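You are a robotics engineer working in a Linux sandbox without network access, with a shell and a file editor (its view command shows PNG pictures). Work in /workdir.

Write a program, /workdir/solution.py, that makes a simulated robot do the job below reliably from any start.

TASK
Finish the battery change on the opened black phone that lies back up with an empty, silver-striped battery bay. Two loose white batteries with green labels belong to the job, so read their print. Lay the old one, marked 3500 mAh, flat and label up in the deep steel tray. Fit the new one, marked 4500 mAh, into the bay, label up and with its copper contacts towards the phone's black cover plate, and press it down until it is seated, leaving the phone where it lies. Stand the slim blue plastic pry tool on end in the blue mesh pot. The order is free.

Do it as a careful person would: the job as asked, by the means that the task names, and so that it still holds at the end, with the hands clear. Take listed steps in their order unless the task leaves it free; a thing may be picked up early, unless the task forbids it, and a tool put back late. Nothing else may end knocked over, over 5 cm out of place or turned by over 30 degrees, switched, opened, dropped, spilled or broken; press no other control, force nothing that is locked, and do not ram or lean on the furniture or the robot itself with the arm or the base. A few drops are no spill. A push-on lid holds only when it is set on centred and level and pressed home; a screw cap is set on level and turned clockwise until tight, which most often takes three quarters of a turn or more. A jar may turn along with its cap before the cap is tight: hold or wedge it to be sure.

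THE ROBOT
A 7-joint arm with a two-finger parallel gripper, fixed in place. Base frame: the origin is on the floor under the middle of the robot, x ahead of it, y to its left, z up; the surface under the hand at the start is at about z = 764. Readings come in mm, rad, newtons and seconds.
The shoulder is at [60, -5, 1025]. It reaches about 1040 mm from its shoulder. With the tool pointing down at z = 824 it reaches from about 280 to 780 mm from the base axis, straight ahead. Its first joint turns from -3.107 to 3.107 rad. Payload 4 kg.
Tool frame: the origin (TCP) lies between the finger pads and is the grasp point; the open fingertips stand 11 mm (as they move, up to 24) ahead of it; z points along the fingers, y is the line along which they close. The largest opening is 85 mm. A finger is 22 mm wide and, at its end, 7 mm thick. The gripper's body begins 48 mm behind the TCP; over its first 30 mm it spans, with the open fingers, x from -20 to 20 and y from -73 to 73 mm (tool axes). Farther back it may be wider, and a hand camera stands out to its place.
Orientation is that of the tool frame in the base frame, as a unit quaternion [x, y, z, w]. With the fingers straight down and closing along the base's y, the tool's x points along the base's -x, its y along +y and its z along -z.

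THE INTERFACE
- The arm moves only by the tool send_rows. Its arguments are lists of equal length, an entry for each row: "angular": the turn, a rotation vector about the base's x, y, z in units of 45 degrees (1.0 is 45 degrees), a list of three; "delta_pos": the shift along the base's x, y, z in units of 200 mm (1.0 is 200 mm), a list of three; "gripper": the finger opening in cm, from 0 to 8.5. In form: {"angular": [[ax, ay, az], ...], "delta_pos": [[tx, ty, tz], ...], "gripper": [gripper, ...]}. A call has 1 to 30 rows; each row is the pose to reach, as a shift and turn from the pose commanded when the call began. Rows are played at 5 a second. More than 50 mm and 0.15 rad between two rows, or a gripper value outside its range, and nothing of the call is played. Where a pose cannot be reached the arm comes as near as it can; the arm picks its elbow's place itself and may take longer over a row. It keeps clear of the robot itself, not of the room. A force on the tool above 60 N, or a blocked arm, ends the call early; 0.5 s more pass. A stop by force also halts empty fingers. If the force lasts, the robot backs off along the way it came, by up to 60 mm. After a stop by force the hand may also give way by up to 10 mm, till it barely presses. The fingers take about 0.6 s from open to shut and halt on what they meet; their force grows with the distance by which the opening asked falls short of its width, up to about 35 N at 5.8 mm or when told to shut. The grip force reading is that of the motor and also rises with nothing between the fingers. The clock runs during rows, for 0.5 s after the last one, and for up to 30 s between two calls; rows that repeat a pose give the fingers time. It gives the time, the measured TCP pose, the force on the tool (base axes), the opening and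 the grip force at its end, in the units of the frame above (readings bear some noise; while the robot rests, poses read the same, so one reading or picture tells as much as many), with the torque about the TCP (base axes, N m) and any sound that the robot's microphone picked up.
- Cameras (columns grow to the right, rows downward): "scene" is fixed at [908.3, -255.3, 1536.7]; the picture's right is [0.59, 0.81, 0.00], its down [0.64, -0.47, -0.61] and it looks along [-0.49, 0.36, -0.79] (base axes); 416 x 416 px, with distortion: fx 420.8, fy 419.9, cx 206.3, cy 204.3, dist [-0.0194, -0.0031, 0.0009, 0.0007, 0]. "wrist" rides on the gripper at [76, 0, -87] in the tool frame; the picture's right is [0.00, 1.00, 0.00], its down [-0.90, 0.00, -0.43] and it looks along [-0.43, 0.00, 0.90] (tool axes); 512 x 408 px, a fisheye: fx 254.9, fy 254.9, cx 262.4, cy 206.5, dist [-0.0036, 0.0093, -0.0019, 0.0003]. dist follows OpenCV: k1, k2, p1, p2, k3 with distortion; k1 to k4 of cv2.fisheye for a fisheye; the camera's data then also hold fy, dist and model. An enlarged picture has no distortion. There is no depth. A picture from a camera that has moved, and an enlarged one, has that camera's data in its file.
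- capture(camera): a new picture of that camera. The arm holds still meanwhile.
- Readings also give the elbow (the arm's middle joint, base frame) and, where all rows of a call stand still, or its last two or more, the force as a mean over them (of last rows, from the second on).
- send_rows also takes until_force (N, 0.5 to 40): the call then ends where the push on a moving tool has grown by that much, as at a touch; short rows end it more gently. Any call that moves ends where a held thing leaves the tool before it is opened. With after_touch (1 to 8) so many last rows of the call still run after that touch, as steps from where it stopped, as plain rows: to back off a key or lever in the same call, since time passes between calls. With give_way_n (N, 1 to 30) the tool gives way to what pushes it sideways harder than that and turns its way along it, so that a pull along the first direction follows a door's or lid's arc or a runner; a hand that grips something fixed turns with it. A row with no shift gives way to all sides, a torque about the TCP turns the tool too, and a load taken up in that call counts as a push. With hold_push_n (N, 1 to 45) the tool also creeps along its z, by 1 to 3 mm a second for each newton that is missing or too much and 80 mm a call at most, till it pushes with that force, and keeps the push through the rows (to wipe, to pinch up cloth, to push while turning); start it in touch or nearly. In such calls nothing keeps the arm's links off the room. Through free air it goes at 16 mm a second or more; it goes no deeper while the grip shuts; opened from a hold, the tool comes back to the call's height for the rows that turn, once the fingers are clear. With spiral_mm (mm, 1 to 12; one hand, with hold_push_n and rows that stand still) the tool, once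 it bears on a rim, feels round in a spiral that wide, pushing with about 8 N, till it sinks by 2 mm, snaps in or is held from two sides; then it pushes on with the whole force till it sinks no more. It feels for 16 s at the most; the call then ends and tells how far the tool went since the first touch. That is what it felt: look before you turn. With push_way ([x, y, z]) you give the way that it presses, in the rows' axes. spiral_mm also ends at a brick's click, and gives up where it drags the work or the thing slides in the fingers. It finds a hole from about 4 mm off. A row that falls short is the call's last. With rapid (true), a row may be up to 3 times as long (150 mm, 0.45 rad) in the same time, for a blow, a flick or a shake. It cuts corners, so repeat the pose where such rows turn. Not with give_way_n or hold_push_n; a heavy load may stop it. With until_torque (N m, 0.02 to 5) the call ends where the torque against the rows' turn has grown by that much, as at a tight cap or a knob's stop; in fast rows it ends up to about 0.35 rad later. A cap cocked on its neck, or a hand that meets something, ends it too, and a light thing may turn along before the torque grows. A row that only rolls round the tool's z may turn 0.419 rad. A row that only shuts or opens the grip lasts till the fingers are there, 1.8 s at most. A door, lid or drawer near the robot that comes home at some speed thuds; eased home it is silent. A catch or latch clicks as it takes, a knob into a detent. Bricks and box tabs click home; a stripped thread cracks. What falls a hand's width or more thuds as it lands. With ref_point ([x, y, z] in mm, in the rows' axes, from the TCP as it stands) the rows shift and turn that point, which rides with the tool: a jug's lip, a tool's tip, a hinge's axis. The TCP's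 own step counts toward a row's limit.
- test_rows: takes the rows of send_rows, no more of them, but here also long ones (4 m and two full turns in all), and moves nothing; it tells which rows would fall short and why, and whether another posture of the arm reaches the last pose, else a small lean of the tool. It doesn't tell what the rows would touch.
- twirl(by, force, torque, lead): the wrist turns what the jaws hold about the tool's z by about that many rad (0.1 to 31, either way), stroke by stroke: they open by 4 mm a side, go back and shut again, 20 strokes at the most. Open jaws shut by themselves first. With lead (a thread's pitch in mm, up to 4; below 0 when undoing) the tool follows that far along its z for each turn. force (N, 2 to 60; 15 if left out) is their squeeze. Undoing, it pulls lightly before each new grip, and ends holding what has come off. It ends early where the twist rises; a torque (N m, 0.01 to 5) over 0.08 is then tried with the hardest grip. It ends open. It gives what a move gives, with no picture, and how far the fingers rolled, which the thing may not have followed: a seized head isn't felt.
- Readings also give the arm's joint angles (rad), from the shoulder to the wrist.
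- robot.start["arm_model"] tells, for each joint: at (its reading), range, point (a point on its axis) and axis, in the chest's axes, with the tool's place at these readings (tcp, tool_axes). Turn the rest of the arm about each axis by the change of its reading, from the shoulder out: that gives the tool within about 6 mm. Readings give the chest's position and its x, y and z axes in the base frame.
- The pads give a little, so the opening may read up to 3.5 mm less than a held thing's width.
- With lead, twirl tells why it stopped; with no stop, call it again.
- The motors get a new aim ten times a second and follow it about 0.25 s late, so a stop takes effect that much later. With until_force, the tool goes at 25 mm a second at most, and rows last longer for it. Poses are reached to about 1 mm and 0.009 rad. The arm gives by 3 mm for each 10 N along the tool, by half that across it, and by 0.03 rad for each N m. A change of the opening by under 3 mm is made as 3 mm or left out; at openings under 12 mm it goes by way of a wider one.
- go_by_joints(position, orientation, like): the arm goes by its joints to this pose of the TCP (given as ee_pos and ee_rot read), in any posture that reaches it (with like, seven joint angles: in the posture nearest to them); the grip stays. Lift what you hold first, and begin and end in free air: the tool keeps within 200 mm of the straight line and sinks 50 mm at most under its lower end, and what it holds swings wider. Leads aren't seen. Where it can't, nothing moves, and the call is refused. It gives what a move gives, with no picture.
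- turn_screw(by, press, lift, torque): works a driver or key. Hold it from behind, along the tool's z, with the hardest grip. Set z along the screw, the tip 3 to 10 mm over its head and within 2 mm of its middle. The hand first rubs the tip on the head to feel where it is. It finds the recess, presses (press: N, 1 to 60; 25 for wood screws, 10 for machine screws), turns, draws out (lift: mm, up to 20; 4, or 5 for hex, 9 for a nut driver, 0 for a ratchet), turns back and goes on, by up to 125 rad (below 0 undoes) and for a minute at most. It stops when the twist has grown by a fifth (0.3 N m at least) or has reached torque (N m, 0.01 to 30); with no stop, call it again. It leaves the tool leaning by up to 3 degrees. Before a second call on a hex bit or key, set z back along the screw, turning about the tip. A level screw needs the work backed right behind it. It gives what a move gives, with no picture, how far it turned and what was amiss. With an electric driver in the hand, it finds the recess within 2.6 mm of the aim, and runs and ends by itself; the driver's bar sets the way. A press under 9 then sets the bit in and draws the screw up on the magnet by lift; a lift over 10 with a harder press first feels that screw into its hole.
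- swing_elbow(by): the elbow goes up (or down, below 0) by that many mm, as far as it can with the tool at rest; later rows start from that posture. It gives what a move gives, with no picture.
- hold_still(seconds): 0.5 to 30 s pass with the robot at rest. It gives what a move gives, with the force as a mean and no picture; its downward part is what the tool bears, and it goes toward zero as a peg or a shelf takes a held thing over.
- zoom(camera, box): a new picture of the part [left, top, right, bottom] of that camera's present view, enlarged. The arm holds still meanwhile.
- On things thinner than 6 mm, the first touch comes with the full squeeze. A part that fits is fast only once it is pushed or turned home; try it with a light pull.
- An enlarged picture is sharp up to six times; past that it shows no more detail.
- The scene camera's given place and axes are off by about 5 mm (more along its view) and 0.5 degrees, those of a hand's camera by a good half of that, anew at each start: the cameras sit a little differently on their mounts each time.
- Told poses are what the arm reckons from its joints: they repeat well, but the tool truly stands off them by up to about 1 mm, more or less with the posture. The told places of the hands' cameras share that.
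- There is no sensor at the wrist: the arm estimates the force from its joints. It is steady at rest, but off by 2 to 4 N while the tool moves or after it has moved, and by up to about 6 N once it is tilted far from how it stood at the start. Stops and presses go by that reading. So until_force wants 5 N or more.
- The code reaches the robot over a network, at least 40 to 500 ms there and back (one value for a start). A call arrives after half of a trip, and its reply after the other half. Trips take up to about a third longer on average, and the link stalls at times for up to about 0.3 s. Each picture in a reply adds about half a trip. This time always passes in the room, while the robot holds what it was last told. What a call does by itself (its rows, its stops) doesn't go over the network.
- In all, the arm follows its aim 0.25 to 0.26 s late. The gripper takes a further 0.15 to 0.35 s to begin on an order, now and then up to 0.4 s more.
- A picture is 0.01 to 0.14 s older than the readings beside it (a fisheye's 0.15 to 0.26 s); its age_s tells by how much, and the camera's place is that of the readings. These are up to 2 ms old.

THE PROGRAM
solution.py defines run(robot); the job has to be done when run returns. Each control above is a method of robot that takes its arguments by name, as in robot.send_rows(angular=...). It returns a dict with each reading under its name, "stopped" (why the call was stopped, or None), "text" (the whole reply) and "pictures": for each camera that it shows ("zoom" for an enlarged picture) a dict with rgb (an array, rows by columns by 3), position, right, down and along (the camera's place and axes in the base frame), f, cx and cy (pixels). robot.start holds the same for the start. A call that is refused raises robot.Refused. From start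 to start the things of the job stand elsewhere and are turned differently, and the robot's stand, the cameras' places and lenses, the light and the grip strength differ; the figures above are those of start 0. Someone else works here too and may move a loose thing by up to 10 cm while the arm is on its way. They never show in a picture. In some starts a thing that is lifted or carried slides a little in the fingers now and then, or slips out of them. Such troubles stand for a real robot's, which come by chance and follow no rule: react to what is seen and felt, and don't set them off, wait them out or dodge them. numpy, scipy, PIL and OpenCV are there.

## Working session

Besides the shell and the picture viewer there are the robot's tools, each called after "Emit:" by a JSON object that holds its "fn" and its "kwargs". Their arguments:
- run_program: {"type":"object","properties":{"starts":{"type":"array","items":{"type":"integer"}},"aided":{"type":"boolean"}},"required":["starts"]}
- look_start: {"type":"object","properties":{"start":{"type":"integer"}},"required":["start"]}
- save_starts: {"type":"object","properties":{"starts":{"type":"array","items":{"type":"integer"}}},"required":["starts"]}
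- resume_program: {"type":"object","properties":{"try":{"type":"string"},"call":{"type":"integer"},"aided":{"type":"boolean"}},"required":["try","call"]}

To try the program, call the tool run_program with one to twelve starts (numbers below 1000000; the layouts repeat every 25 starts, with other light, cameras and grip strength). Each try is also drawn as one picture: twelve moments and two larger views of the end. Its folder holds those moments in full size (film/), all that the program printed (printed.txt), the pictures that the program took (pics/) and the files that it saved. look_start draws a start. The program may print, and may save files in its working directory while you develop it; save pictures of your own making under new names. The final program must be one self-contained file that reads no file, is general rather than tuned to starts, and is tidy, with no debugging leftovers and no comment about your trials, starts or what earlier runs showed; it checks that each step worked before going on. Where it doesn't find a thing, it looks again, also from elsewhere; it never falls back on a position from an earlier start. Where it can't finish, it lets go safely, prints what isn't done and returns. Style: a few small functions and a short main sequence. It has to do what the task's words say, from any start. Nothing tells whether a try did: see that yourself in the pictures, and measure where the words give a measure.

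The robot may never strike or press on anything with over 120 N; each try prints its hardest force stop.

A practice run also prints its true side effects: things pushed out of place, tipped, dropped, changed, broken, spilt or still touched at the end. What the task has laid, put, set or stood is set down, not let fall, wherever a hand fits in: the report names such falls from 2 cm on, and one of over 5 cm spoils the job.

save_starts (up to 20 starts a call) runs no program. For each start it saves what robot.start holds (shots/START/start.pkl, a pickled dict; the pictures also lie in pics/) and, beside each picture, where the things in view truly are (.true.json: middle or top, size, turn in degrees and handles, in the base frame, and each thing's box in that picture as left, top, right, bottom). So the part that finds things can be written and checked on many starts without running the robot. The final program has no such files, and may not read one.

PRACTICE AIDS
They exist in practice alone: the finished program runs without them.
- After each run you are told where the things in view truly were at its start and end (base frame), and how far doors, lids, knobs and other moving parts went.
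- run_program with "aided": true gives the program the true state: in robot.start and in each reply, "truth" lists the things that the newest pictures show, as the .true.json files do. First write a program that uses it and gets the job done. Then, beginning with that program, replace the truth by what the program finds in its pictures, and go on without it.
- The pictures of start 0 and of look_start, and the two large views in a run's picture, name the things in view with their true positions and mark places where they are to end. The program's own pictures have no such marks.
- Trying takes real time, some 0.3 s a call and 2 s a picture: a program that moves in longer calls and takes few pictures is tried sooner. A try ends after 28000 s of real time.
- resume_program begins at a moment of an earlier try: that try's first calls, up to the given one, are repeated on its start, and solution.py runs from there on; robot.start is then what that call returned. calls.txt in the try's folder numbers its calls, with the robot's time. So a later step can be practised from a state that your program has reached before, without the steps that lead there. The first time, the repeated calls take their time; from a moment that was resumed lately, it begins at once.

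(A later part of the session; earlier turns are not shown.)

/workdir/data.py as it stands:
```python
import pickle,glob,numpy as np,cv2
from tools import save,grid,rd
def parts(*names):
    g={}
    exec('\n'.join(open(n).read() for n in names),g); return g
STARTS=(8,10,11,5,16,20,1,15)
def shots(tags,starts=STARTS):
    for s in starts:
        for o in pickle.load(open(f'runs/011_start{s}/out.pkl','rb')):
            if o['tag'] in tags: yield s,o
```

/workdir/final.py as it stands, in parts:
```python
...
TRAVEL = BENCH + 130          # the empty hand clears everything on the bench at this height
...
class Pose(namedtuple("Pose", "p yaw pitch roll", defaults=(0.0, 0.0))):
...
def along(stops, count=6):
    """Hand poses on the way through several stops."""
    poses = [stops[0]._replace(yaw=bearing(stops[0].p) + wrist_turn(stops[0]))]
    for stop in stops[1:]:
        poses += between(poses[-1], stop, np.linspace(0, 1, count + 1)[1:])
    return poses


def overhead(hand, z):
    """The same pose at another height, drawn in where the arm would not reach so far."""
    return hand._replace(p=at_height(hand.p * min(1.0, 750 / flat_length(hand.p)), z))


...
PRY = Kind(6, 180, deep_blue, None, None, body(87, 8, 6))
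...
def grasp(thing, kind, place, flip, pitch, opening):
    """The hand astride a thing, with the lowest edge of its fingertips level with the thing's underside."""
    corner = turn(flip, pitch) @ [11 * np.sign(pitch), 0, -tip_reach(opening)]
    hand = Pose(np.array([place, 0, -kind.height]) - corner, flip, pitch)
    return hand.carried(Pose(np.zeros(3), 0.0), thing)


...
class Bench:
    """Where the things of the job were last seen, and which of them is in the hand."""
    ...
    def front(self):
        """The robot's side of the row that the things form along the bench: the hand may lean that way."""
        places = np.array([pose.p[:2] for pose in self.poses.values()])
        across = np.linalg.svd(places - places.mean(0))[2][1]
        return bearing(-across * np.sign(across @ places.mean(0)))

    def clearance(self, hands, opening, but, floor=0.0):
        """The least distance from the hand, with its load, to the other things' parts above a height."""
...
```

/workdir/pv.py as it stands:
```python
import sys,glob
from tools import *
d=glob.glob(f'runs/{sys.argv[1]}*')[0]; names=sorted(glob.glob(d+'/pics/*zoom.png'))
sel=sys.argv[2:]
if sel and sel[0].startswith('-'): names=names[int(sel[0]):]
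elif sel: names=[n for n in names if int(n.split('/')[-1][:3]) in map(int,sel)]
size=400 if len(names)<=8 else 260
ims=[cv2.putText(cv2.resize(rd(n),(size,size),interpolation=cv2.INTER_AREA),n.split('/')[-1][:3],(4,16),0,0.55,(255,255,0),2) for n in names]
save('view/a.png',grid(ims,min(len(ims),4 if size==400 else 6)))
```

```bash
cd /workdir && for s in 0 1 2 4; do echo == $s; grep -E "trouble|measure|in_bay|press|calibrate" runs/014_start$s/printed.txt | grep -v "no room" | uniq | cut -c1-110 | head -42; done
```

```text
== 0
28 calibrate -> None [1.1 0.8 6.3]
33 new_is_in_bay -> False [-79.5  91.7  -0.5] -167.8 -0.5 0.8
56 measure -> None in hand [  0.3  -0.5 -18.8] -179.9 -0.5 0.1 w 60.1
71 measure -> None in hand [  0.4  -0.4 -18.7] -179.8 -0.4 0.2 w 60.1
74 measure -> None in hand [  0.5  -0.4 -18.6] -179.8 -0.4 0.2 w 60.1
85 new_is_in_bay -> True [ 0.2 -0.1  1.8] -0.2 0.3 -0.5
98 press_home -> None hand [593.8  89.7 894.6] 8.9 0.0 -0.1 w 0.0 F [0.2 0.7 0.9] snap
100 new_is_in_bay -> True [-0.1  0.1  0.7] -0.1 0.2 -0.4
125 measure -> None in hand [  0.5  -0.5 -18.6] -179.9 -0.4 -0.1 w 60.1
139 measure -> None in hand [  0.5  -0.5 -18.5] -179.7 -0.6 0.2 w 60.1
142 measure -> None in hand [  0.4  -0.5 -18.7] -179.9 -0.7 -0.1 w 60.1
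182 measure -> None in hand [ 24.4   0.7 -41.9] 0.2 35.3 0.3 w 7.1
198 measure -> None in hand [ 24.4   0.7 -40.7] 0.2 33.8 0.3 w 7.1
202 measure -> None in hand [  2.9   0.7 -57.4] 1.1 76.4 1.2 w 7.1
== 1
22 calibrate -> None [4.2 1.7 2.6]
27 new_is_in_bay -> False [-36.   76.2  -3.1] -165.0 -0.8 0.7
47 measure -> None in hand [-23.6  -0.4 -18. ] -179.8 -0.4 0.1 w 60.0
60 measure -> None in hand [-23.5  -0.4 -19.8] -179.9 3.1 -0.0 w 60.0
63 measure -> None in hand [-23.6  -0.3 -19.9] -179.9 3.0 -0.0 w 60.0
76 new_is_in_bay -> True [-0.4 -0.   0.1] 0.2 0.2 -0.2
88 press_home -> None hand [642.3 172.7 893.9] 15.1 0.1 0.0 w 0.0 F [-0.8 -0.8  1.6] snap
90 new_is_in_bay -> True [-0.5  0.  -1.3] 0.2 0.2 -0.6
trouble: stopped in row 6: the held thing left the tool
147 measure -> None in hand [  0.6  -0.2 -18. ] -179.9 -0.1 0.1 w 60.0
trouble: stopped in row 6: the held thing left the tool
== 2
24 calibrate -> None [ 2.7 -1.8  3. ]
29 new_is_in_bay -> False [  53.2 -129.9   -3.5] -6.2 -0.8 0.8
54 measure -> None in hand [  0.2   0.2 -19.5] 179.9 -0.2 0.1 w 60.1
66 measure -> None in hand [  0.2   0.2 -19.5] 180.0 -0.2 0.2 w 60.1
69 measure -> None in hand [  0.2   0.2 -19.5] 179.9 -0.2 0.2 w 60.1
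84 new_is_in_bay -> True [-1.   0.   0.5] 0.0 -0.3 0.5
trouble: new is not where it was
95 new_is_in_bay -> True [-1.  -0.   0.4] 0.0 -0.4 0.6
trouble: new is not where it was
132 measure -> None in hand [ 17.2  -0.  -19.2] -179.9 0.4 0.3 w 60.1
trouble: stopped in row 5: the held thing left the tool
163 measure -> None in hand [  9.    0.2 -19.1] -180.0 0.1 -0.0 w 60.1
177 measure -> None in hand [  8.9   0.3 -20.4] -179.9 -3.3 1.7 w 60.1
180 measure -> None in hand [  9.    0.1 -20.6] 179.8 -2.9 -0.3 w 60.1
trouble: pry is not where it was
246 new_is_in_bay -> True [ 0.7 -1.1 -3.9] 0.4 -0.4 0.2
trouble: new is not where it was
257 new_is_in_bay -> True [ 0.4 -0.8 -3.2] 0.3 -0.5 0.0
trouble: new is not where it was
trouble: pry is not where it was
310 new_is_in_bay -> True [-1.   0.   0.4] -0.0 -0.6 0.3
323 press_home -> None hand [576.6 164.9 894. ] 16.1 -0.2 0.1 w 0.0 F [-0.9 -0.8  0.4] snap
325 new_is_in_bay -> True [-0.5 -0.  -1.2] 0.0 -0.4 0.1
354 measure -> None in hand [ 23.3   1.8 -40.3] -0.0 34.5 -0.0 w 7.7
368 measure -> None in hand [ 23.3   1.8 -40. ] -0.0 34.1 -0.0 w 7.7
373 measure -> None in hand [ -5.8   1.8 -55.2] -173.3 89.7 -173.3 w 7.7
== 4
30 calibrate -> None [ 0.5 -0.2 -0.4]
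34 new_is_in_bay -> False [-39.8 130.2  -3.8] 178.9 -0.9 0.8
59 measure -> None in hand [  0.3  -0.1 -17.6] -179.8 -0.2 -0.0 w 60.2
74 measure -> None in hand [  0.4  -0.  -17.5] -179.8 -0.0 -0.0 w 60.2
77 measure -> None in hand [  0.3  -0.  -17.5] -179.8 -0.1 -0.0 w 60.2
90 new_is_in_bay -> True [ 1.8  0.2 -0.7] 0.2 0.3 -1.3
103 press_home -> None hand [659.4 186.6 893.8] 15.6 -0.2 -0.3 w 0.0 F [-0.6  1.3 -1.3] snap
104 new_is_in_bay -> True [-0.3  0.  -0.7] 0.1 0.3 -1.0
130 measure -> None in hand [  8.1  -0.  -17.2] 179.8 -0.3 -0.1 w 60.2
143 measure -> None in hand [  8.1  -0.1 -17.2] 179.8 -0.5 -0.1 w 60.2
146 measure -> None in hand [  8.1  -0.1 -17.1] 179.9 -0.4 0.1 w 60.2
```

```bash
cd /workdir && python pv.py 014_start0 -12 && cp view/a.png view/b.png && python pv.py 014_start2 -24 && python - <<'E'
from data import *
g=parts('final.py'); globals().update(g)
np.set_printoptions(suppress=True,precision=1)
b=Bench(None); P=lambda x,y,z,a:Pose(np.array([x,y,z*1.]),a)
b.poses=dict(old=P(493,268,770,135),new=P(660,187,774,-134),phone=P(660,187,774,-134),tray=P(495,269,791,45),pot=P(763,-42,849,45),pry=P(691.5,72.7,773,71))
print(b.front())
pry=b.poses['pry']
for end,pitch in product((0,180),(-30,-36)):
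    hand=grasp(Pose(pry.p,pry.yaw+end),PRY,-36.5,0,pitch,17)
    print(hand.p,hand[1:],b.clearance(along([overhead(hand,TRAVEL),hand]),17,'pry',768.5))
E
```

```text
-138.11955517161744
[678.8  35.8 793.5] (np.float64(71.00000000000001), np.float64(-30.000000000000004), np.float64(-6.3611093629270335e-15)) 0.0
[677.9  33.2 793. ] (np.float64(71.0), np.float64(-36.0), np.float64(0.0)) 0.0
[704.2 109.6 793.5] (np.float64(-108.99999999999999), np.float64(-30.000000000000004), np.float64(0.0)) 25.751560547534954
[705.1 112.2 793. ] (np.float64(-108.99999999999999), np.float64(-36.0), np.float64(0.0)) 23.4814848285678
```

```bash
cd /workdir && cat build.sh && cat p1_base.py && cat dbg.py
```

```text
cat p1_base.py p2_vision.py p3_plan.py p4_task.py > final.py
if [ "$1" = final ]; then cp final.py solution.py; else cat final.py dbg.py > solution.py; fi
python -m pyflakes final.py 2>/dev/null; python -c "import ast;ast.parse(open('solution.py').read());exec(open('solution.py').read())"; wc -l final.py
"""Finish a phone's battery change: old battery into the tray, new one into the bay, pry tool into the pot.

Lengths are in mm and angles in degrees. A thing's pose is that of the middle of its upper face, with x along
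its length. The hand's pose is that of the TCP, with x towards its camera and z up the arm.
"""
from collections import namedtuple
from itertools import product

import cv2
import numpy as np
from scipy.optimize import least_squares
from scipy.spatial.transform import Rotation

UP = np.array([0.0, 0.0, 1.0])
BENCH = 764.0                 # rough height of the bench; contacts are found by touch
TRAVEL = BENCH + 130          # the empty hand clears everything on the bench at this height


class Trouble(Exception):
    """A step did not work out and has to be looked at again."""


def require(condition, trouble):
    if not condition:
        raise Trouble(trouble)


# ---------------------------------------------------------------- geometry

def wrap(angle, period=360):
    return (angle + period / 2) % period - period / 2


def unit(angle):
    return np.array([np.cos(np.radians(angle)), np.sin(np.radians(angle)), 0.0])


def bearing(vector):
    return np.degrees(np.arctan2(vector[1], vector[0]))


def flat_length(vector):
    return np.hypot(vector[0], vector[1])


def at_height(point, z):
    return np.array([point[0], point[1], z])


def turn(yaw, pitch=0.0, roll=0.0):
    return Rotation.from_euler("ZYX", [yaw, pitch, roll], degrees=True).as_matrix()


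class Pose(namedtuple("Pose", "p yaw pitch roll", defaults=(0.0, 0.0))):
    @classmethod
    def of(cls, p, axes):
        return cls(np.array(p, float), *Rotation.from_matrix(axes).as_euler("ZYX", degrees=True))

    @property
    def axes(self):
        return turn(self.yaw, self.pitch, self.roll)

    @property
    def lean(self):
        return np.degrees(np.arccos(np.clip(self.axes[2, 2], -1, 1)))

    def to_base(self, points):
        return self.p + np.asarray(points) @ self.axes.T

    def to_own(self, points):
        return (np.asarray(points) - self.p) @ self.axes

    def moved(self, vector):
        return self._replace(p=self.p + vector)

    def carried(self, before, after):
        """Where this pose ends up if it rides with something that goes from one pose to another."""
        return Pose.of(after.to_base(before.to_own(self.p)), after.axes @ before.axes.T @ self.axes)


def wrist_turn(hand):
    """About where the arm's last joint stands; its range ends near half a turn either way."""
    return wrap(hand.yaw - bearing(hand.p))


def between(start, end, shares):
    """Hand poses on a straight way, turning the way round that keeps the last joint within its range."""
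    change = np.array(end[1:]) - start[1:]
    near = abs(wrap(change[0])) < 25
    change[0] = wrap(change[0]) if near else bearing(end.p) + wrist_turn(end) - start.yaw
    return [Pose(start.p + k * (end.p - start.p), *(start[1:] + k * change)) for k in shares]


def along(stops, count=6):
    """Hand poses on the way through several stops."""
    poses = [stops[0]._replace(yaw=bearing(stops[0].p) + wrist_turn(stops[0]))]
    for stop in stops[1:]:
        poses += between(poses[-1], stop, np.linspace(0, 1, count + 1)[1:])
    return poses


def overhead(hand, z):
    """The same pose at another height, drawn in where the arm would not reach so far."""
    return hand._replace(p=at_height(hand.p * min(1.0, 750 / flat_length(hand.p)), z))


# ---------------------------------------------------------------- the arm and its camera

class Arm:
    def __init__(self, robot):
        self.robot, self.state, self.opening = robot, robot.start, 85.0
        self.sounds = ""
        self.lens = lens = robot.start["pictures"]["wrist"]
        self.camera_place = self.hand.to_own(lens["position"])
        self.camera_axes = np.array([lens["right"], lens["down"], lens["along"]]) @ self.hand.axes
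        self.camera_error = np.zeros(3)

    @property
    def hand(self):
        """The measured pose; its yaw counts whole turns the way the last joint does."""
        hand = Pose.of(self.state["ee_pos"], Rotation.from_quat(self.state["ee_rot"]).as_matrix() * [1, -1, -1])
        near = bearing(hand.p) + np.degrees(self.state["joint angles"][6])
        return hand._replace(yaw=near + wrap(hand.yaw - near))

    @property
    def width(self):
        return self.state["gripper_width"]

    @property
    def push(self):
        return np.array(self.state.get("mean force", self.state["contact_force"]), float)

    def rows(self, start, poses):
        turns = Rotation.from_matrix([pose.axes @ start.axes.T for pose in poses]).as_rotvec(degrees=True)
        return dict(delta_pos=[((pose.p - start.p) / 200).tolist() for pose in poses],
                    angular=(turns / 45).tolist(), gripper=[self.opening / 10] * len(poses))

    def reaches(self, stops):
        way = along([self.hand, *stops], 30 // len(stops))
        return "would fall short" not in self.robot.test_rows(**self.rows(way[0], way[1:]))["text"]

    def go(self, target, step=40.0, rest=1, **options):
        """Move in a straight line, easing in and out; tell whether a touch ended the move."""
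        start = self.hand
        end = between(start, target, [1.0])[0]
        rows = max(np.linalg.norm(end.p - start.p) / step, np.linalg.norm(np.subtract(end[1:], start[1:])) / 7.5)
        speeds = [0.5] + [1.0] * int(rows) + [0.5]
        poses = [start] + between(start, target, [*np.cumsum(speeds) / sum(speeds)] + [1.0] * rest)
        for first in range(0, len(poses) - 1, 30):
            self.state = self.robot.send_rows(**self.rows(poses[first], poses[first + 1:first + 31]), **options)
            self.sounds += str(self.state.get("heard", ""))
            if self.state["stopped"]:
                require("as was asked" in self.state["stopped"], self.state["stopped"].split(";")[0])
                return True
        return False

    def settle(self, target):
        """Go to a pose and correct what the arm missed it by."""
        for _ in range(3):
            self.go(target, rest=2)
            if np.linalg.norm(self.hand.p - target.p) < 0.4:
                break

    def rise(self, height, step=40.0, **options):
        return self.go(self.hand.moved(height * UP), step, **options)

    def touch(self, depth):
        """Go down slowly by this much at most; tell whether something was met."""
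        return self.rise(-depth, step=2.5, until_force=6)

    def set_opening(self, opening):
        self.opening = opening
        self.rise(0, rest=2)

    def look(self, point, radius):
        """An enlarged picture of the hand's camera that takes in this much round a point."""
        ring = self.hand.to_own([point + radius * unit(a) for a in range(0, 360, 30)])
        rays = (ring - self.camera_place) @ self.camera_axes.T
        off_axis = np.hypot(rays[:, 0], rays[:, 1])
        pixels = rays[:, :2] * (self.lens["f"] * np.arctan2(off_axis, rays[:, 2]) / off_axis)[:, None]
        pixels = np.clip(pixels, [-170, -195], 170) + [self.lens["cx"], self.lens["cy"]]
        low, high = pixels.min(0), pixels.max(0)
        return self.zoom(np.r_[low, np.maximum(high, low + 30)])

    def zoom(self, box):
        picture = self.robot.zoom(camera="wrist", box=[int(v) for v in box])["pictures"]["zoom"]
        return View(picture, box, self.hand.axes @ self.camera_error)


class View:
    """An undistorted picture with its camera."""

    def __init__(self, picture, box=None, error=0.0):
        self.rgb, self.box = np.asarray(picture["rgb"], np.float32), box
        self.eye = np.array(picture["position"], float) - error
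        lens = np.array([[picture["f"], 0, picture["cx"]], [0, picture["f"], picture["cy"]], [0, 0, 1]])
        self.matrix = lens @ np.array([picture["right"], picture["down"], picture["along"]])

    def pixels(self, points):
        rays = (points - self.eye) @ self.matrix.T
        return rays[..., :2] / np.maximum(rays[..., 2:], 1e-6)

    def shows(self, points):
        pixels = self.pixels(points)
        return bool(np.all((pixels > 0) & (pixels < self.rgb.shape[1::-1])))

    def rays(self, pixels):
        pixels = np.asarray(pixels, float)
        return np.concatenate([pixels, np.ones_like(pixels[..., :1])], -1) @ np.linalg.inv(self.matrix).T

    def from_above(self, image, pose, length, width, mm):
        """Resample an image in a pose's plane: columns run along its x, rows along its y."""
        size = np.array([round(length / mm), round(width / mm)])
        corner = pose.to_base(np.append(-(size - 1) / 2 * mm, 0))
        plane = np.column_stack([pose.axes[:, 0] * mm, pose.axes[:, 1] * mm, corner - self.eye])
        return cv2.warpPerspective(image, self.matrix @ plane, tuple(size.tolist()),
                                   flags=cv2.INTER_LINEAR | cv2.WARP_INVERSE_MAP)


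# ---- debugging wrappers (not in the final program)
np.set_printoptions(suppress=True, precision=1, linewidth=200)
def _f(v):
    if isinstance(v, Pose): return f"{v.p} {v.yaw:.1f} {v.pitch:.1f} {v.roll:.1f}"
    if isinstance(v, (Bench, Arm, Load, Kind)) or callable(v) or isinstance(v, (list, dict)): return ""
    return str(v)
_A = []
def _log(owner, name, extra=None):
    fn = getattr(owner, name) if owner else globals()[name]
    def w(*a, **k):
        r = fn(*a, **k)
        arm = _A[0]
        print(f"{arm.state['t']:.0f}", name, *[x for x in map(_f, a) if x], '->', _f(r), extra(arm, *a) if extra else '')
        return r
    setattr(owner, name, w) if owner else globals().__setitem__(name, w)
_init = Arm.__init__
def _i(self, robot): _init(self, robot); _A[:] = [self]
Arm.__init__ = _i
_st = lambda arm, *a: f"hand {_f(arm.hand)} w {arm.width} F {arm.push} {arm.sounds}"
_log(Bench, 'locate'); _log(Bench, 'confirm'); _log(Arm, 'touch', _st); _log(Arm, 'set_opening', _st)
_log(Load, 'measure', lambda arm, l: f"in hand {_f(l.pose.carried(l.hand, Pose(np.zeros(3), 0.)))} w {arm.width}")
_log(None, 'calibrate', lambda arm, b: arm.camera_error); _log(None, 'choose_grasp'); _log(None, 'choose_side')
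_log(None, 'new_is_in_bay', lambda arm, b: _f(b.poses['new'].carried(b.poses['phone'], Pose(np.zeros(3), 0.))))
_log(None, 'press_home', _st)
_rise = Arm.rise
def _r(self, h, *a, **k):
    r = _rise(self, h, *a, **k)
    if h == -2.5: print('   press', self.hand.p, self.push, self.sounds)
    return r
Arm.rise = _r
```

```bash
cd /workdir && cat p2_vision.py
```

```text
# ---------------------------------------------------------------- what the things look like

def whiteness(rgb):
    return rgb.min(2)


def brightness(rgb):
    return rgb.max(2)


def deep_blue(rgb):
    hue, saturation, value = cv2.split(cv2.cvtColor(cv2.GaussianBlur(rgb, (0, 0), 0.8), cv2.COLOR_RGB2HSV))
    return np.float32((hue > 213) & (hue < 250) & (saturation > 0.35) & (value > 40))


def cyanness(rgb):
    return np.maximum(rgb[..., 1:].min(2) - rgb[..., 0], 0)


def outline(length, width, x=0.0, y=0.0, z=0.0, corner=0.0, dark=False):
    """Edge points of a rounded rectangle, each with the way the shade rises there."""
    rows = []
    for angle, out, along in (0, length, width), (90, width, length), (180, length, width), (270, width, length):
        normal, tangent, half = unit(angle), unit(angle + 90), along / 2 - corner
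        count = int(np.ceil(half / 1.5))
        rows += [(out / 2 * normal + half * (2 * i + 1 - count) / count * tangent, normal) for i in range(count)]
        if corner:
            pivot = (out / 2 - corner) * normal + half * tangent
            rows += [(pivot + corner * unit(angle + a), unit(angle + a)) for a in (15, 45, 75)]
    return np.array([[*(p + [x, y, z]), *(n if dark else -n)] for p, n in rows])


def body(length, width, height, x=0.0, corner=0.0):
    """Points on the walls of an upright box."""
    levels = np.arange(0, height, 8.0)
    return np.vstack([outline(length, width, x, z=-level, corner=corner)[:, :3] for level in levels])


# period: the turn after which it looks the same; sure: the share of its edges that has to be seen
Kind = namedtuple("Kind", "height period shade sure edges body")

STRIPES = [outline(65.8, 7.25, y=y, z=-4.5, dark=True) for y in (18.1, -18.1)]
PLATE_MARKS = [outline(11.1, 11.1, 51.2, corner=5.55), outline(6.5, 6.5, 67.0, 10.4),
               outline(7.0, 7.0, 67.7, -3.5), outline(8.7, 5.8, 55.6, -10.9)]

BATTERY = Kind(4, 360, whiteness, 0.65,
               np.vstack([outline(69.9, 58.9, 2.6), outline(10.4, 35.7, -14.1, dark=True)]), body(76, 60, 4))
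PHONE = Kind(7, 360, brightness, 0.55,        # its pose is that of the bay, with x towards the cover plate
             np.vstack([outline(153, 70, 17.5, z=-1, corner=8, dark=True), *STRIPES, *3 * PLATE_MARKS]),
             body(156, 72, 7, 17.5, corner=8))
BAY = PHONE._replace(period=180, sure=0.85, edges=np.vstack(STRIPES), body=body(80, 62, 4))
TRAY = Kind(30, 180, whiteness, 0.7, outline(128, 98.4, corner=10),
            np.vstack([body(130, 100, 30, corner=10), body(120, 90, 30, corner=6)]))
POT = Kind(85, 90, cyanness, 0.55,
           np.vstack([outline(74, 74, corner=13), outline(64.6, 64.6, corner=8, dark=True)]),
           np.vstack([body(74, 74, 85, corner=13), body(63, 63, 85, corner=8)]))
PRY = Kind(6, 180, deep_blue, None, None, body(87, 8, 6))
THINGS = {"old": BATTERY, "new": BATTERY, "phone": PHONE, "tray": TRAY, "pot": POT, "pry": PRY}

# the strokes of the first digit on a battery's label, to the right of and above that digit's middle
DIGIT_PLACE = (-14.1, 13.7, 0.0)
DIGITS = {
    "old": [(-1.0, 1.3), (-0.6, 1.9), (0.2, 2.1), (1.0, 1.9), (1.3, 1.2), (0.9, 0.5), (0.0, 0.1),
            (0.9, -0.2), (1.4, -0.9), (1.1, -1.6), (0.2, -1.9), (-0.6, -1.7), (-1.0, -1.0)],
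    "new": [(1.0, -2.0), (1.0, 2.1), (0.6, 2.1), (-1.2, -0.9), (1.8, -0.9)]}


# ---------------------------------------------------------------- finding things in a picture

def candidates(view, kind, middle, span):
    """Rough poses in a square of the bench where the picture's edges run like those of the thing."""
    mm, plane = 2.0, Pose(middle, 0.0)
    half = int(np.linalg.norm(kind.edges[:, :2], axis=1).max() / mm) + 1
    span += 2 * half * mm
    image = cv2.GaussianBlur(np.log(kind.shade(view.rgb) + 20), (0, 0), 1.0)
    image = cv2.GaussianBlur(view.from_above(image, plane, span, span, mm), (0, 0), 0.8)
    slope = np.dstack(np.gradient(image)[::-1])
    slope /= np.linalg.norm(slope, axis=2, keepdims=True) + 0.04
    yaws, scores = np.arange(0, kind.period, 5.0), []
    for yaw in yaws:
        pattern = np.zeros((2 * half + 1, 2 * half + 1, 2), np.float32)
        columns, rows = np.round(kind.edges[:, :3] @ turn(yaw)[:2].T / mm).astype(int).T + half
        pattern[rows, columns] = kind.edges[:, 3:] @ turn(yaw)[:2].T
        scores.append(cv2.matchTemplate(slope, pattern, cv2.TM_CCORR))
    best, best_yaw = np.max(scores, 0), yaws[np.argmax(scores, 0)]
    for _ in range(4):
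        row, column = np.unravel_index(best.argmax(), best.shape)
        offset = (np.array([column, row]) - (len(best) - 1) / 2) * mm
        yield Pose(plane.p + np.append(offset, 0), best_yaw[row, column])
        cv2.circle(best, (int(column), int(row)), 10, -1e3, -1)


def trace_edges(view, image, points, normals, reach):
    """For each edge point, the pixel nearby where the shade rises most steeply, and whether the rise is clear."""
    steps = np.arange(-reach - 1, reach + 1.01, 0.2)
    pixels = view.pixels(points[:, None] + normals[:, None] * steps[:, None]).astype(np.float32)
    values = cv2.remap(image, pixels, None, cv2.INTER_LINEAR, borderValue=np.nan)
    values = cv2.GaussianBlur(values, (9, 1), 2)
    rise = np.nan_to_num(np.gradient(values, axis=1))
    peak = 5 + (rise * (1 - 0.3 * (steps / reach) ** 2))[:, 5:-5].argmax(1)
    index = np.arange(len(points))
    before, at, after = (rise[index, peak + k] for k in (-1, 0, 1))
    offset = steps[peak] + 0.2 * np.clip((after - before) / np.maximum(4 * at - 2 * (before + after), 1e-6), -1, 1)
    clear = values[index, peak + 5] + 10 > 1.15 * (values[index, peak - 5] + 10)
    return view.pixels(points + normals * offset[:, None]), clear


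def fit(view, kind, pose, level=True):
    """Refine a pose on the picture's edges; gives it with the share of edges seen where they belong."""
    image = cv2.GaussianBlur(kind.shade(view.rgb), (0, 0), 0.7)
    points, normals = kind.edges[:, :3], kind.edges[:, 3:]
    first = values = np.r_[pose.p, pose[1:]]
    hold = np.array(4 * [0.01] + 2 * [100.0 if level else 0.05])

    def gaps(v):
        axes = turn(*v[3:])
        eye, own_rays = (view.eye - v[:3]) @ axes, rays @ axes
        met = eye + own_rays * (points[:, 2:] - eye[2]) / own_rays[:, 2:]
        return np.sum((met - points) * normals, 1)

    for reach in 4.0, 3.0, 2.0, 1.2:
        pixels, clear = trace_edges(view, image, pose.to_base(points), normals @ pose.axes.T, reach)
        rays = view.rays(pixels)
        values = least_squares(lambda v: np.r_[gaps(v)[clear], hold * (v - first)], values,
                               loss="cauchy", f_scale=reach / 5, max_nfev=25).x
        pose = Pose(values[:3], *values[3:])
    return pose, np.mean(clear & (np.abs(gaps(values)) < 0.7))


def blue_bars(view, middle, span):
    """Pose, length and width of each deep blue patch, as it appears at the height of a point."""
    mm = 0.4
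    mask = np.uint8(view.from_above(deep_blue(view.rgb), Pose(middle, 0.0), span, span, mm) > 0.5)
    for contour in cv2.findContours(mask, cv2.RETR_EXTERNAL, cv2.CHAIN_APPROX_SIMPLE)[0]:
        centre, sides, angle = cv2.minAreaRect(contour)
        if cv2.contourArea(contour) * mm ** 2 > 25:
            place = middle + np.append((np.array(centre) - (len(mask) - 1) / 2) * mm, 0)
            yield Pose(place, angle + 90 * (sides[1] > sides[0])), (max(sides) + 1) * mm, (min(sides) + 1) * mm


def find(view, kind, middle, span):
    """The things of a kind that the picture shows in a level square round a point, the clearest first."""
    if kind is PRY:
        bars = blue_bars(view, middle - 3 * UP, span + 90)
        return [pose.moved(3 * UP) for pose, length, width in bars if 80 < length < 96 and 4 < width < 14]
    fits = [fit(view, kind, rough, kind is not BATTERY) for rough in candidates(view, kind, middle, span)]
    fits.sort(key=lambda found: -found[1])
    return [pose for pose, seen in fits if seen >= kind.sure and -20 < pose.p[2] - middle[2] < 40]


def read_label(view, battery):
    """Tell the old battery (3500) from the new one (4500) by its first digit; None where it is unclear."""
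    place = Pose(battery.to_base(DIGIT_PLACE), battery.yaw - 90)
    patch = view.from_above(whiteness(view.rgb), place, 4.8, 6.6, 0.1)
    scores = {}
    for name, strokes in DIGITS.items():
        glyph = np.zeros((56, 38), np.float32)
        cv2.polylines(glyph, [np.round(np.array(strokes) * 10 + [17, 27]).astype(np.int32)], False, 1.0, 8)
        scores[name] = cv2.matchTemplate(patch, cv2.GaussianBlur(glyph, (0, 0), 2.5), cv2.TM_CCOEFF_NORMED).max()
    worse, better = sorted(scores, key=scores.get)
    return better if scores[better] > max(0.7, scores[worse] + 0.15) else None
```

```bash
cd /workdir && cat p3_plan.py
```

```text
# ---------------------------------------------------------------- the hand's shape

def tip_reach(opening):
    """How far the fingertips stand ahead of the TCP."""
    return float(np.interp(opening, [20, 40, 60, 70, 85], [24.2, 22.4, 18.8, 16.1, 11.0]))


def hand_parts(opening):
    """Boxes round one half of the hand: from and to in x, in the distance from its middle plane, and in z."""
    jaw = opening / 2
    return np.array([[-11, 11, jaw, jaw + 8, -tip_reach(opening), -6], [-11, 11, jaw, jaw + 13, -6, 8],
                     [-13, 13, jaw, jaw + 21, 8, 20], [-13, 13, 0, jaw + 32, 20, 30],
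                     [-18, 18, 0, min(jaw + 48, 75), 30, 48], [-20, 20, 0, 75, 48, 86], [-55, 97, 0, 45, 84, 170]])


def gap_to(boxes, points):
    points = np.column_stack([points[:, 0], abs(points[:, 1]), points[:, 2]])[:, None]
    outside = np.maximum(np.maximum(boxes[:, 0::2] - points, points - boxes[:, 1::2]), 0)
    return np.linalg.norm(outside, axis=2).min(initial=np.inf)


def grasp(thing, kind, place, flip, pitch, opening):
    """The hand astride a thing, with the lowest edge of its fingertips level with the thing's underside."""
    corner = turn(flip, pitch) @ [11 * np.sign(pitch), 0, -tip_reach(opening)]
    hand = Pose(np.array([place, 0, -kind.height]) - corner, flip, pitch)
    return hand.carried(Pose(np.zeros(3), 0.0), thing)


def levelled(pose):
    return Pose(pose.p, pose.yaw) if pose.lean < 2.5 else pose


# ---------------------------------------------------------------- what is known about the bench

class Bench:
    """Where the things of the job were last seen, and which of them is in the hand."""

    def __init__(self, arm):
        self.arm, self.poses, self.fresh, self.load = arm, {}, set(), None

    def which_battery(self, pose):
        for name in "old", "new":
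            if name in self.fresh and flat_length(self.poses[name].p - pose.p) < 8:
                return name
        view = self.arm.look(pose.p, 55)
        return read_label(view, fit(view, BATTERY, pose, level=False)[0])

    def overlook(self, point, height):
        """Look down on a point, with all of the hand on its near side, and note the things in view."""
        place = max(flat_length(point) - 100, 350) * unit(bearing(point))
        self.arm.go(Pose(at_height(place, BENCH + height), bearing(point), -15), rest=2)
        view = self.arm.look(at_height(point, BENCH), height)
        for name in "old", "phone", "tray", "pot", "pry":
            kind = THINGS[name]
            found = find(view, kind, at_height(point, BENCH + 3 + kind.height), 2 * height)
            found = [pose for pose in found if view.shows(pose.to_base(kind.body))]
            for pose in found if kind is BATTERY else found[:1]:
                name = self.which_battery(pose) if kind is BATTERY else name
                if name:
                    self.poses[name] = pose
                    self.fresh.add(name)

    def search(self, names):
        for radius, azimuth in (610, 20), (610, -5), (610, 45), (450, 45), (450, 10), (450, -25), (640, -25), (680, 10):
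            if self.fresh.issuperset(names):
                break
            self.overlook(radius * unit(azimuth), 350)

    def locate(self, name):
        """Take a fresh look at a thing, and search for it if it is no longer near where it was."""
        self.fresh.discard(name)
        if name in self.poses:
            self.overlook(self.poses[name].p, 190)
        self.search([name])
        require(name in self.fresh, f"{name} is not to be seen")
        return self.poses[name]

    def confirm(self, name, kind=None):
        """Measure a thing closely from where the hand is."""
        kind, last = kind or THINGS[name], self.poses[name]
        view = self.arm.look(last.p, np.abs(kind.body[:, :2]).max() + 20)
        found = find(view, kind, last.p, 30)
        require(found, f"{name} is not where it was")
        self.poses[name] = found[0]._replace(yaw=last.yaw + wrap(found[0].yaw - last.yaw, kind.period))
        return self.poses[name]

    def front(self):
        """The robot's side of the row that the things form along the bench: the hand may lean that way."""
        places = np.array([pose.p[:2] for pose in self.poses.values()])
        across = np.linalg.svd(places - places.mean(0))[2][1]
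        return bearing(-across * np.sign(across @ places.mean(0)))

    def clearance(self, hands, opening, but, floor=0.0):
        """The least distance from the hand, with its load, to the other things' parts above a height."""
        points = np.vstack([np.zeros((0, 3))] + [pose.to_base(THINGS[name].body)
                                                 for name, pose in self.poses.items() if name != but])
        points = points[points[:, 2] > floor]
        gaps = [gap_to(hand_parts(opening), hand.to_own(points)) for hand in hands]
        if self.load:
            half = THINGS[but].body.max(0)
            box = np.array([[-half[0], half[0], 0, half[1], -THINGS[but].height, 0]])
            gaps += [gap_to(box, self.load.pose_with(hand).to_own(points)) for hand in hands]
        return min(gaps)


class Load:
    """A thing in the fingers. Its pose is kept as if the hand still stood where it took hold."""

    def __init__(self, arm, name, pose):
        self.arm, self.name, self.hand, self.width = arm, name, arm.hand, arm.width
        self.pose = self.origin = pose
        self.view = arm.look(pose.p, 65)

    @property
    def held(self):
        return abs(self.arm.width - self.width) < 3

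    def pose_with(self, hand):
        return self.pose.carried(self.hand, hand)

    def hand_for(self, target):
        return self.hand.carried(self.pose, target)

    def measure(self):
        """See how the thing sits in the fingers now."""
        require(self.held, f"{self.name} slipped out of the fingers")
        self.view.rgb = self.arm.zoom(self.view.box).rgb
        self.pose = self.pry_pose() if self.name == "pry" else self.battery_pose()

    def battery_pose(self):
        pose, seen = fit(self.view, BATTERY, self.pose, level=False)
        if seen < BATTERY.sure:
            found = find(self.view, BATTERY, self.pose.p, 60)
            require(found, f"{self.name} is not to be seen in the fingers")
            pose = found[0]
        return pose

    def pry_pose(self):
        """It can only slide along itself and swing round the pads; the look of its two ends tells how far."""
        rest = Pose(self.origin.p, self.hand.yaw)
        middle = rest.moved(-3 * UP)
        bars = [(middle.to_own(pose.p), length) for pose, length, _ in blue_bars(self.view, middle.p, 150)]
        ends = [(place[0] - length / 2, place[0] + length / 2) for place, length in bars if abs(place[1]) < 4]
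        require(ends, "pry is not to be seen in the fingers")
        pads, eye = middle.to_own(self.hand.to_base([-8, 0, -21])) * [1, 0, 0], middle.to_own(self.view.eye)

        def swung(slide, pitch):
            return Pose(pads + turn(0, pitch) @ ([slide, 0, 0] - pads), 0.0, pitch)

        def misfit(values):
            rays = swung(*values).to_base([[-44, 0, 0], [44, 0, 0]]) - eye
            return eye[0] - rays[:, 0] * eye[2] / rays[:, 2] - [np.min(ends), np.max(ends)]

        own = swung(*least_squares(misfit, [0.0, 0.0]).x)
        return Pose(middle.to_base(own.to_base(3 * UP)), rest.yaw, own.pitch)
```

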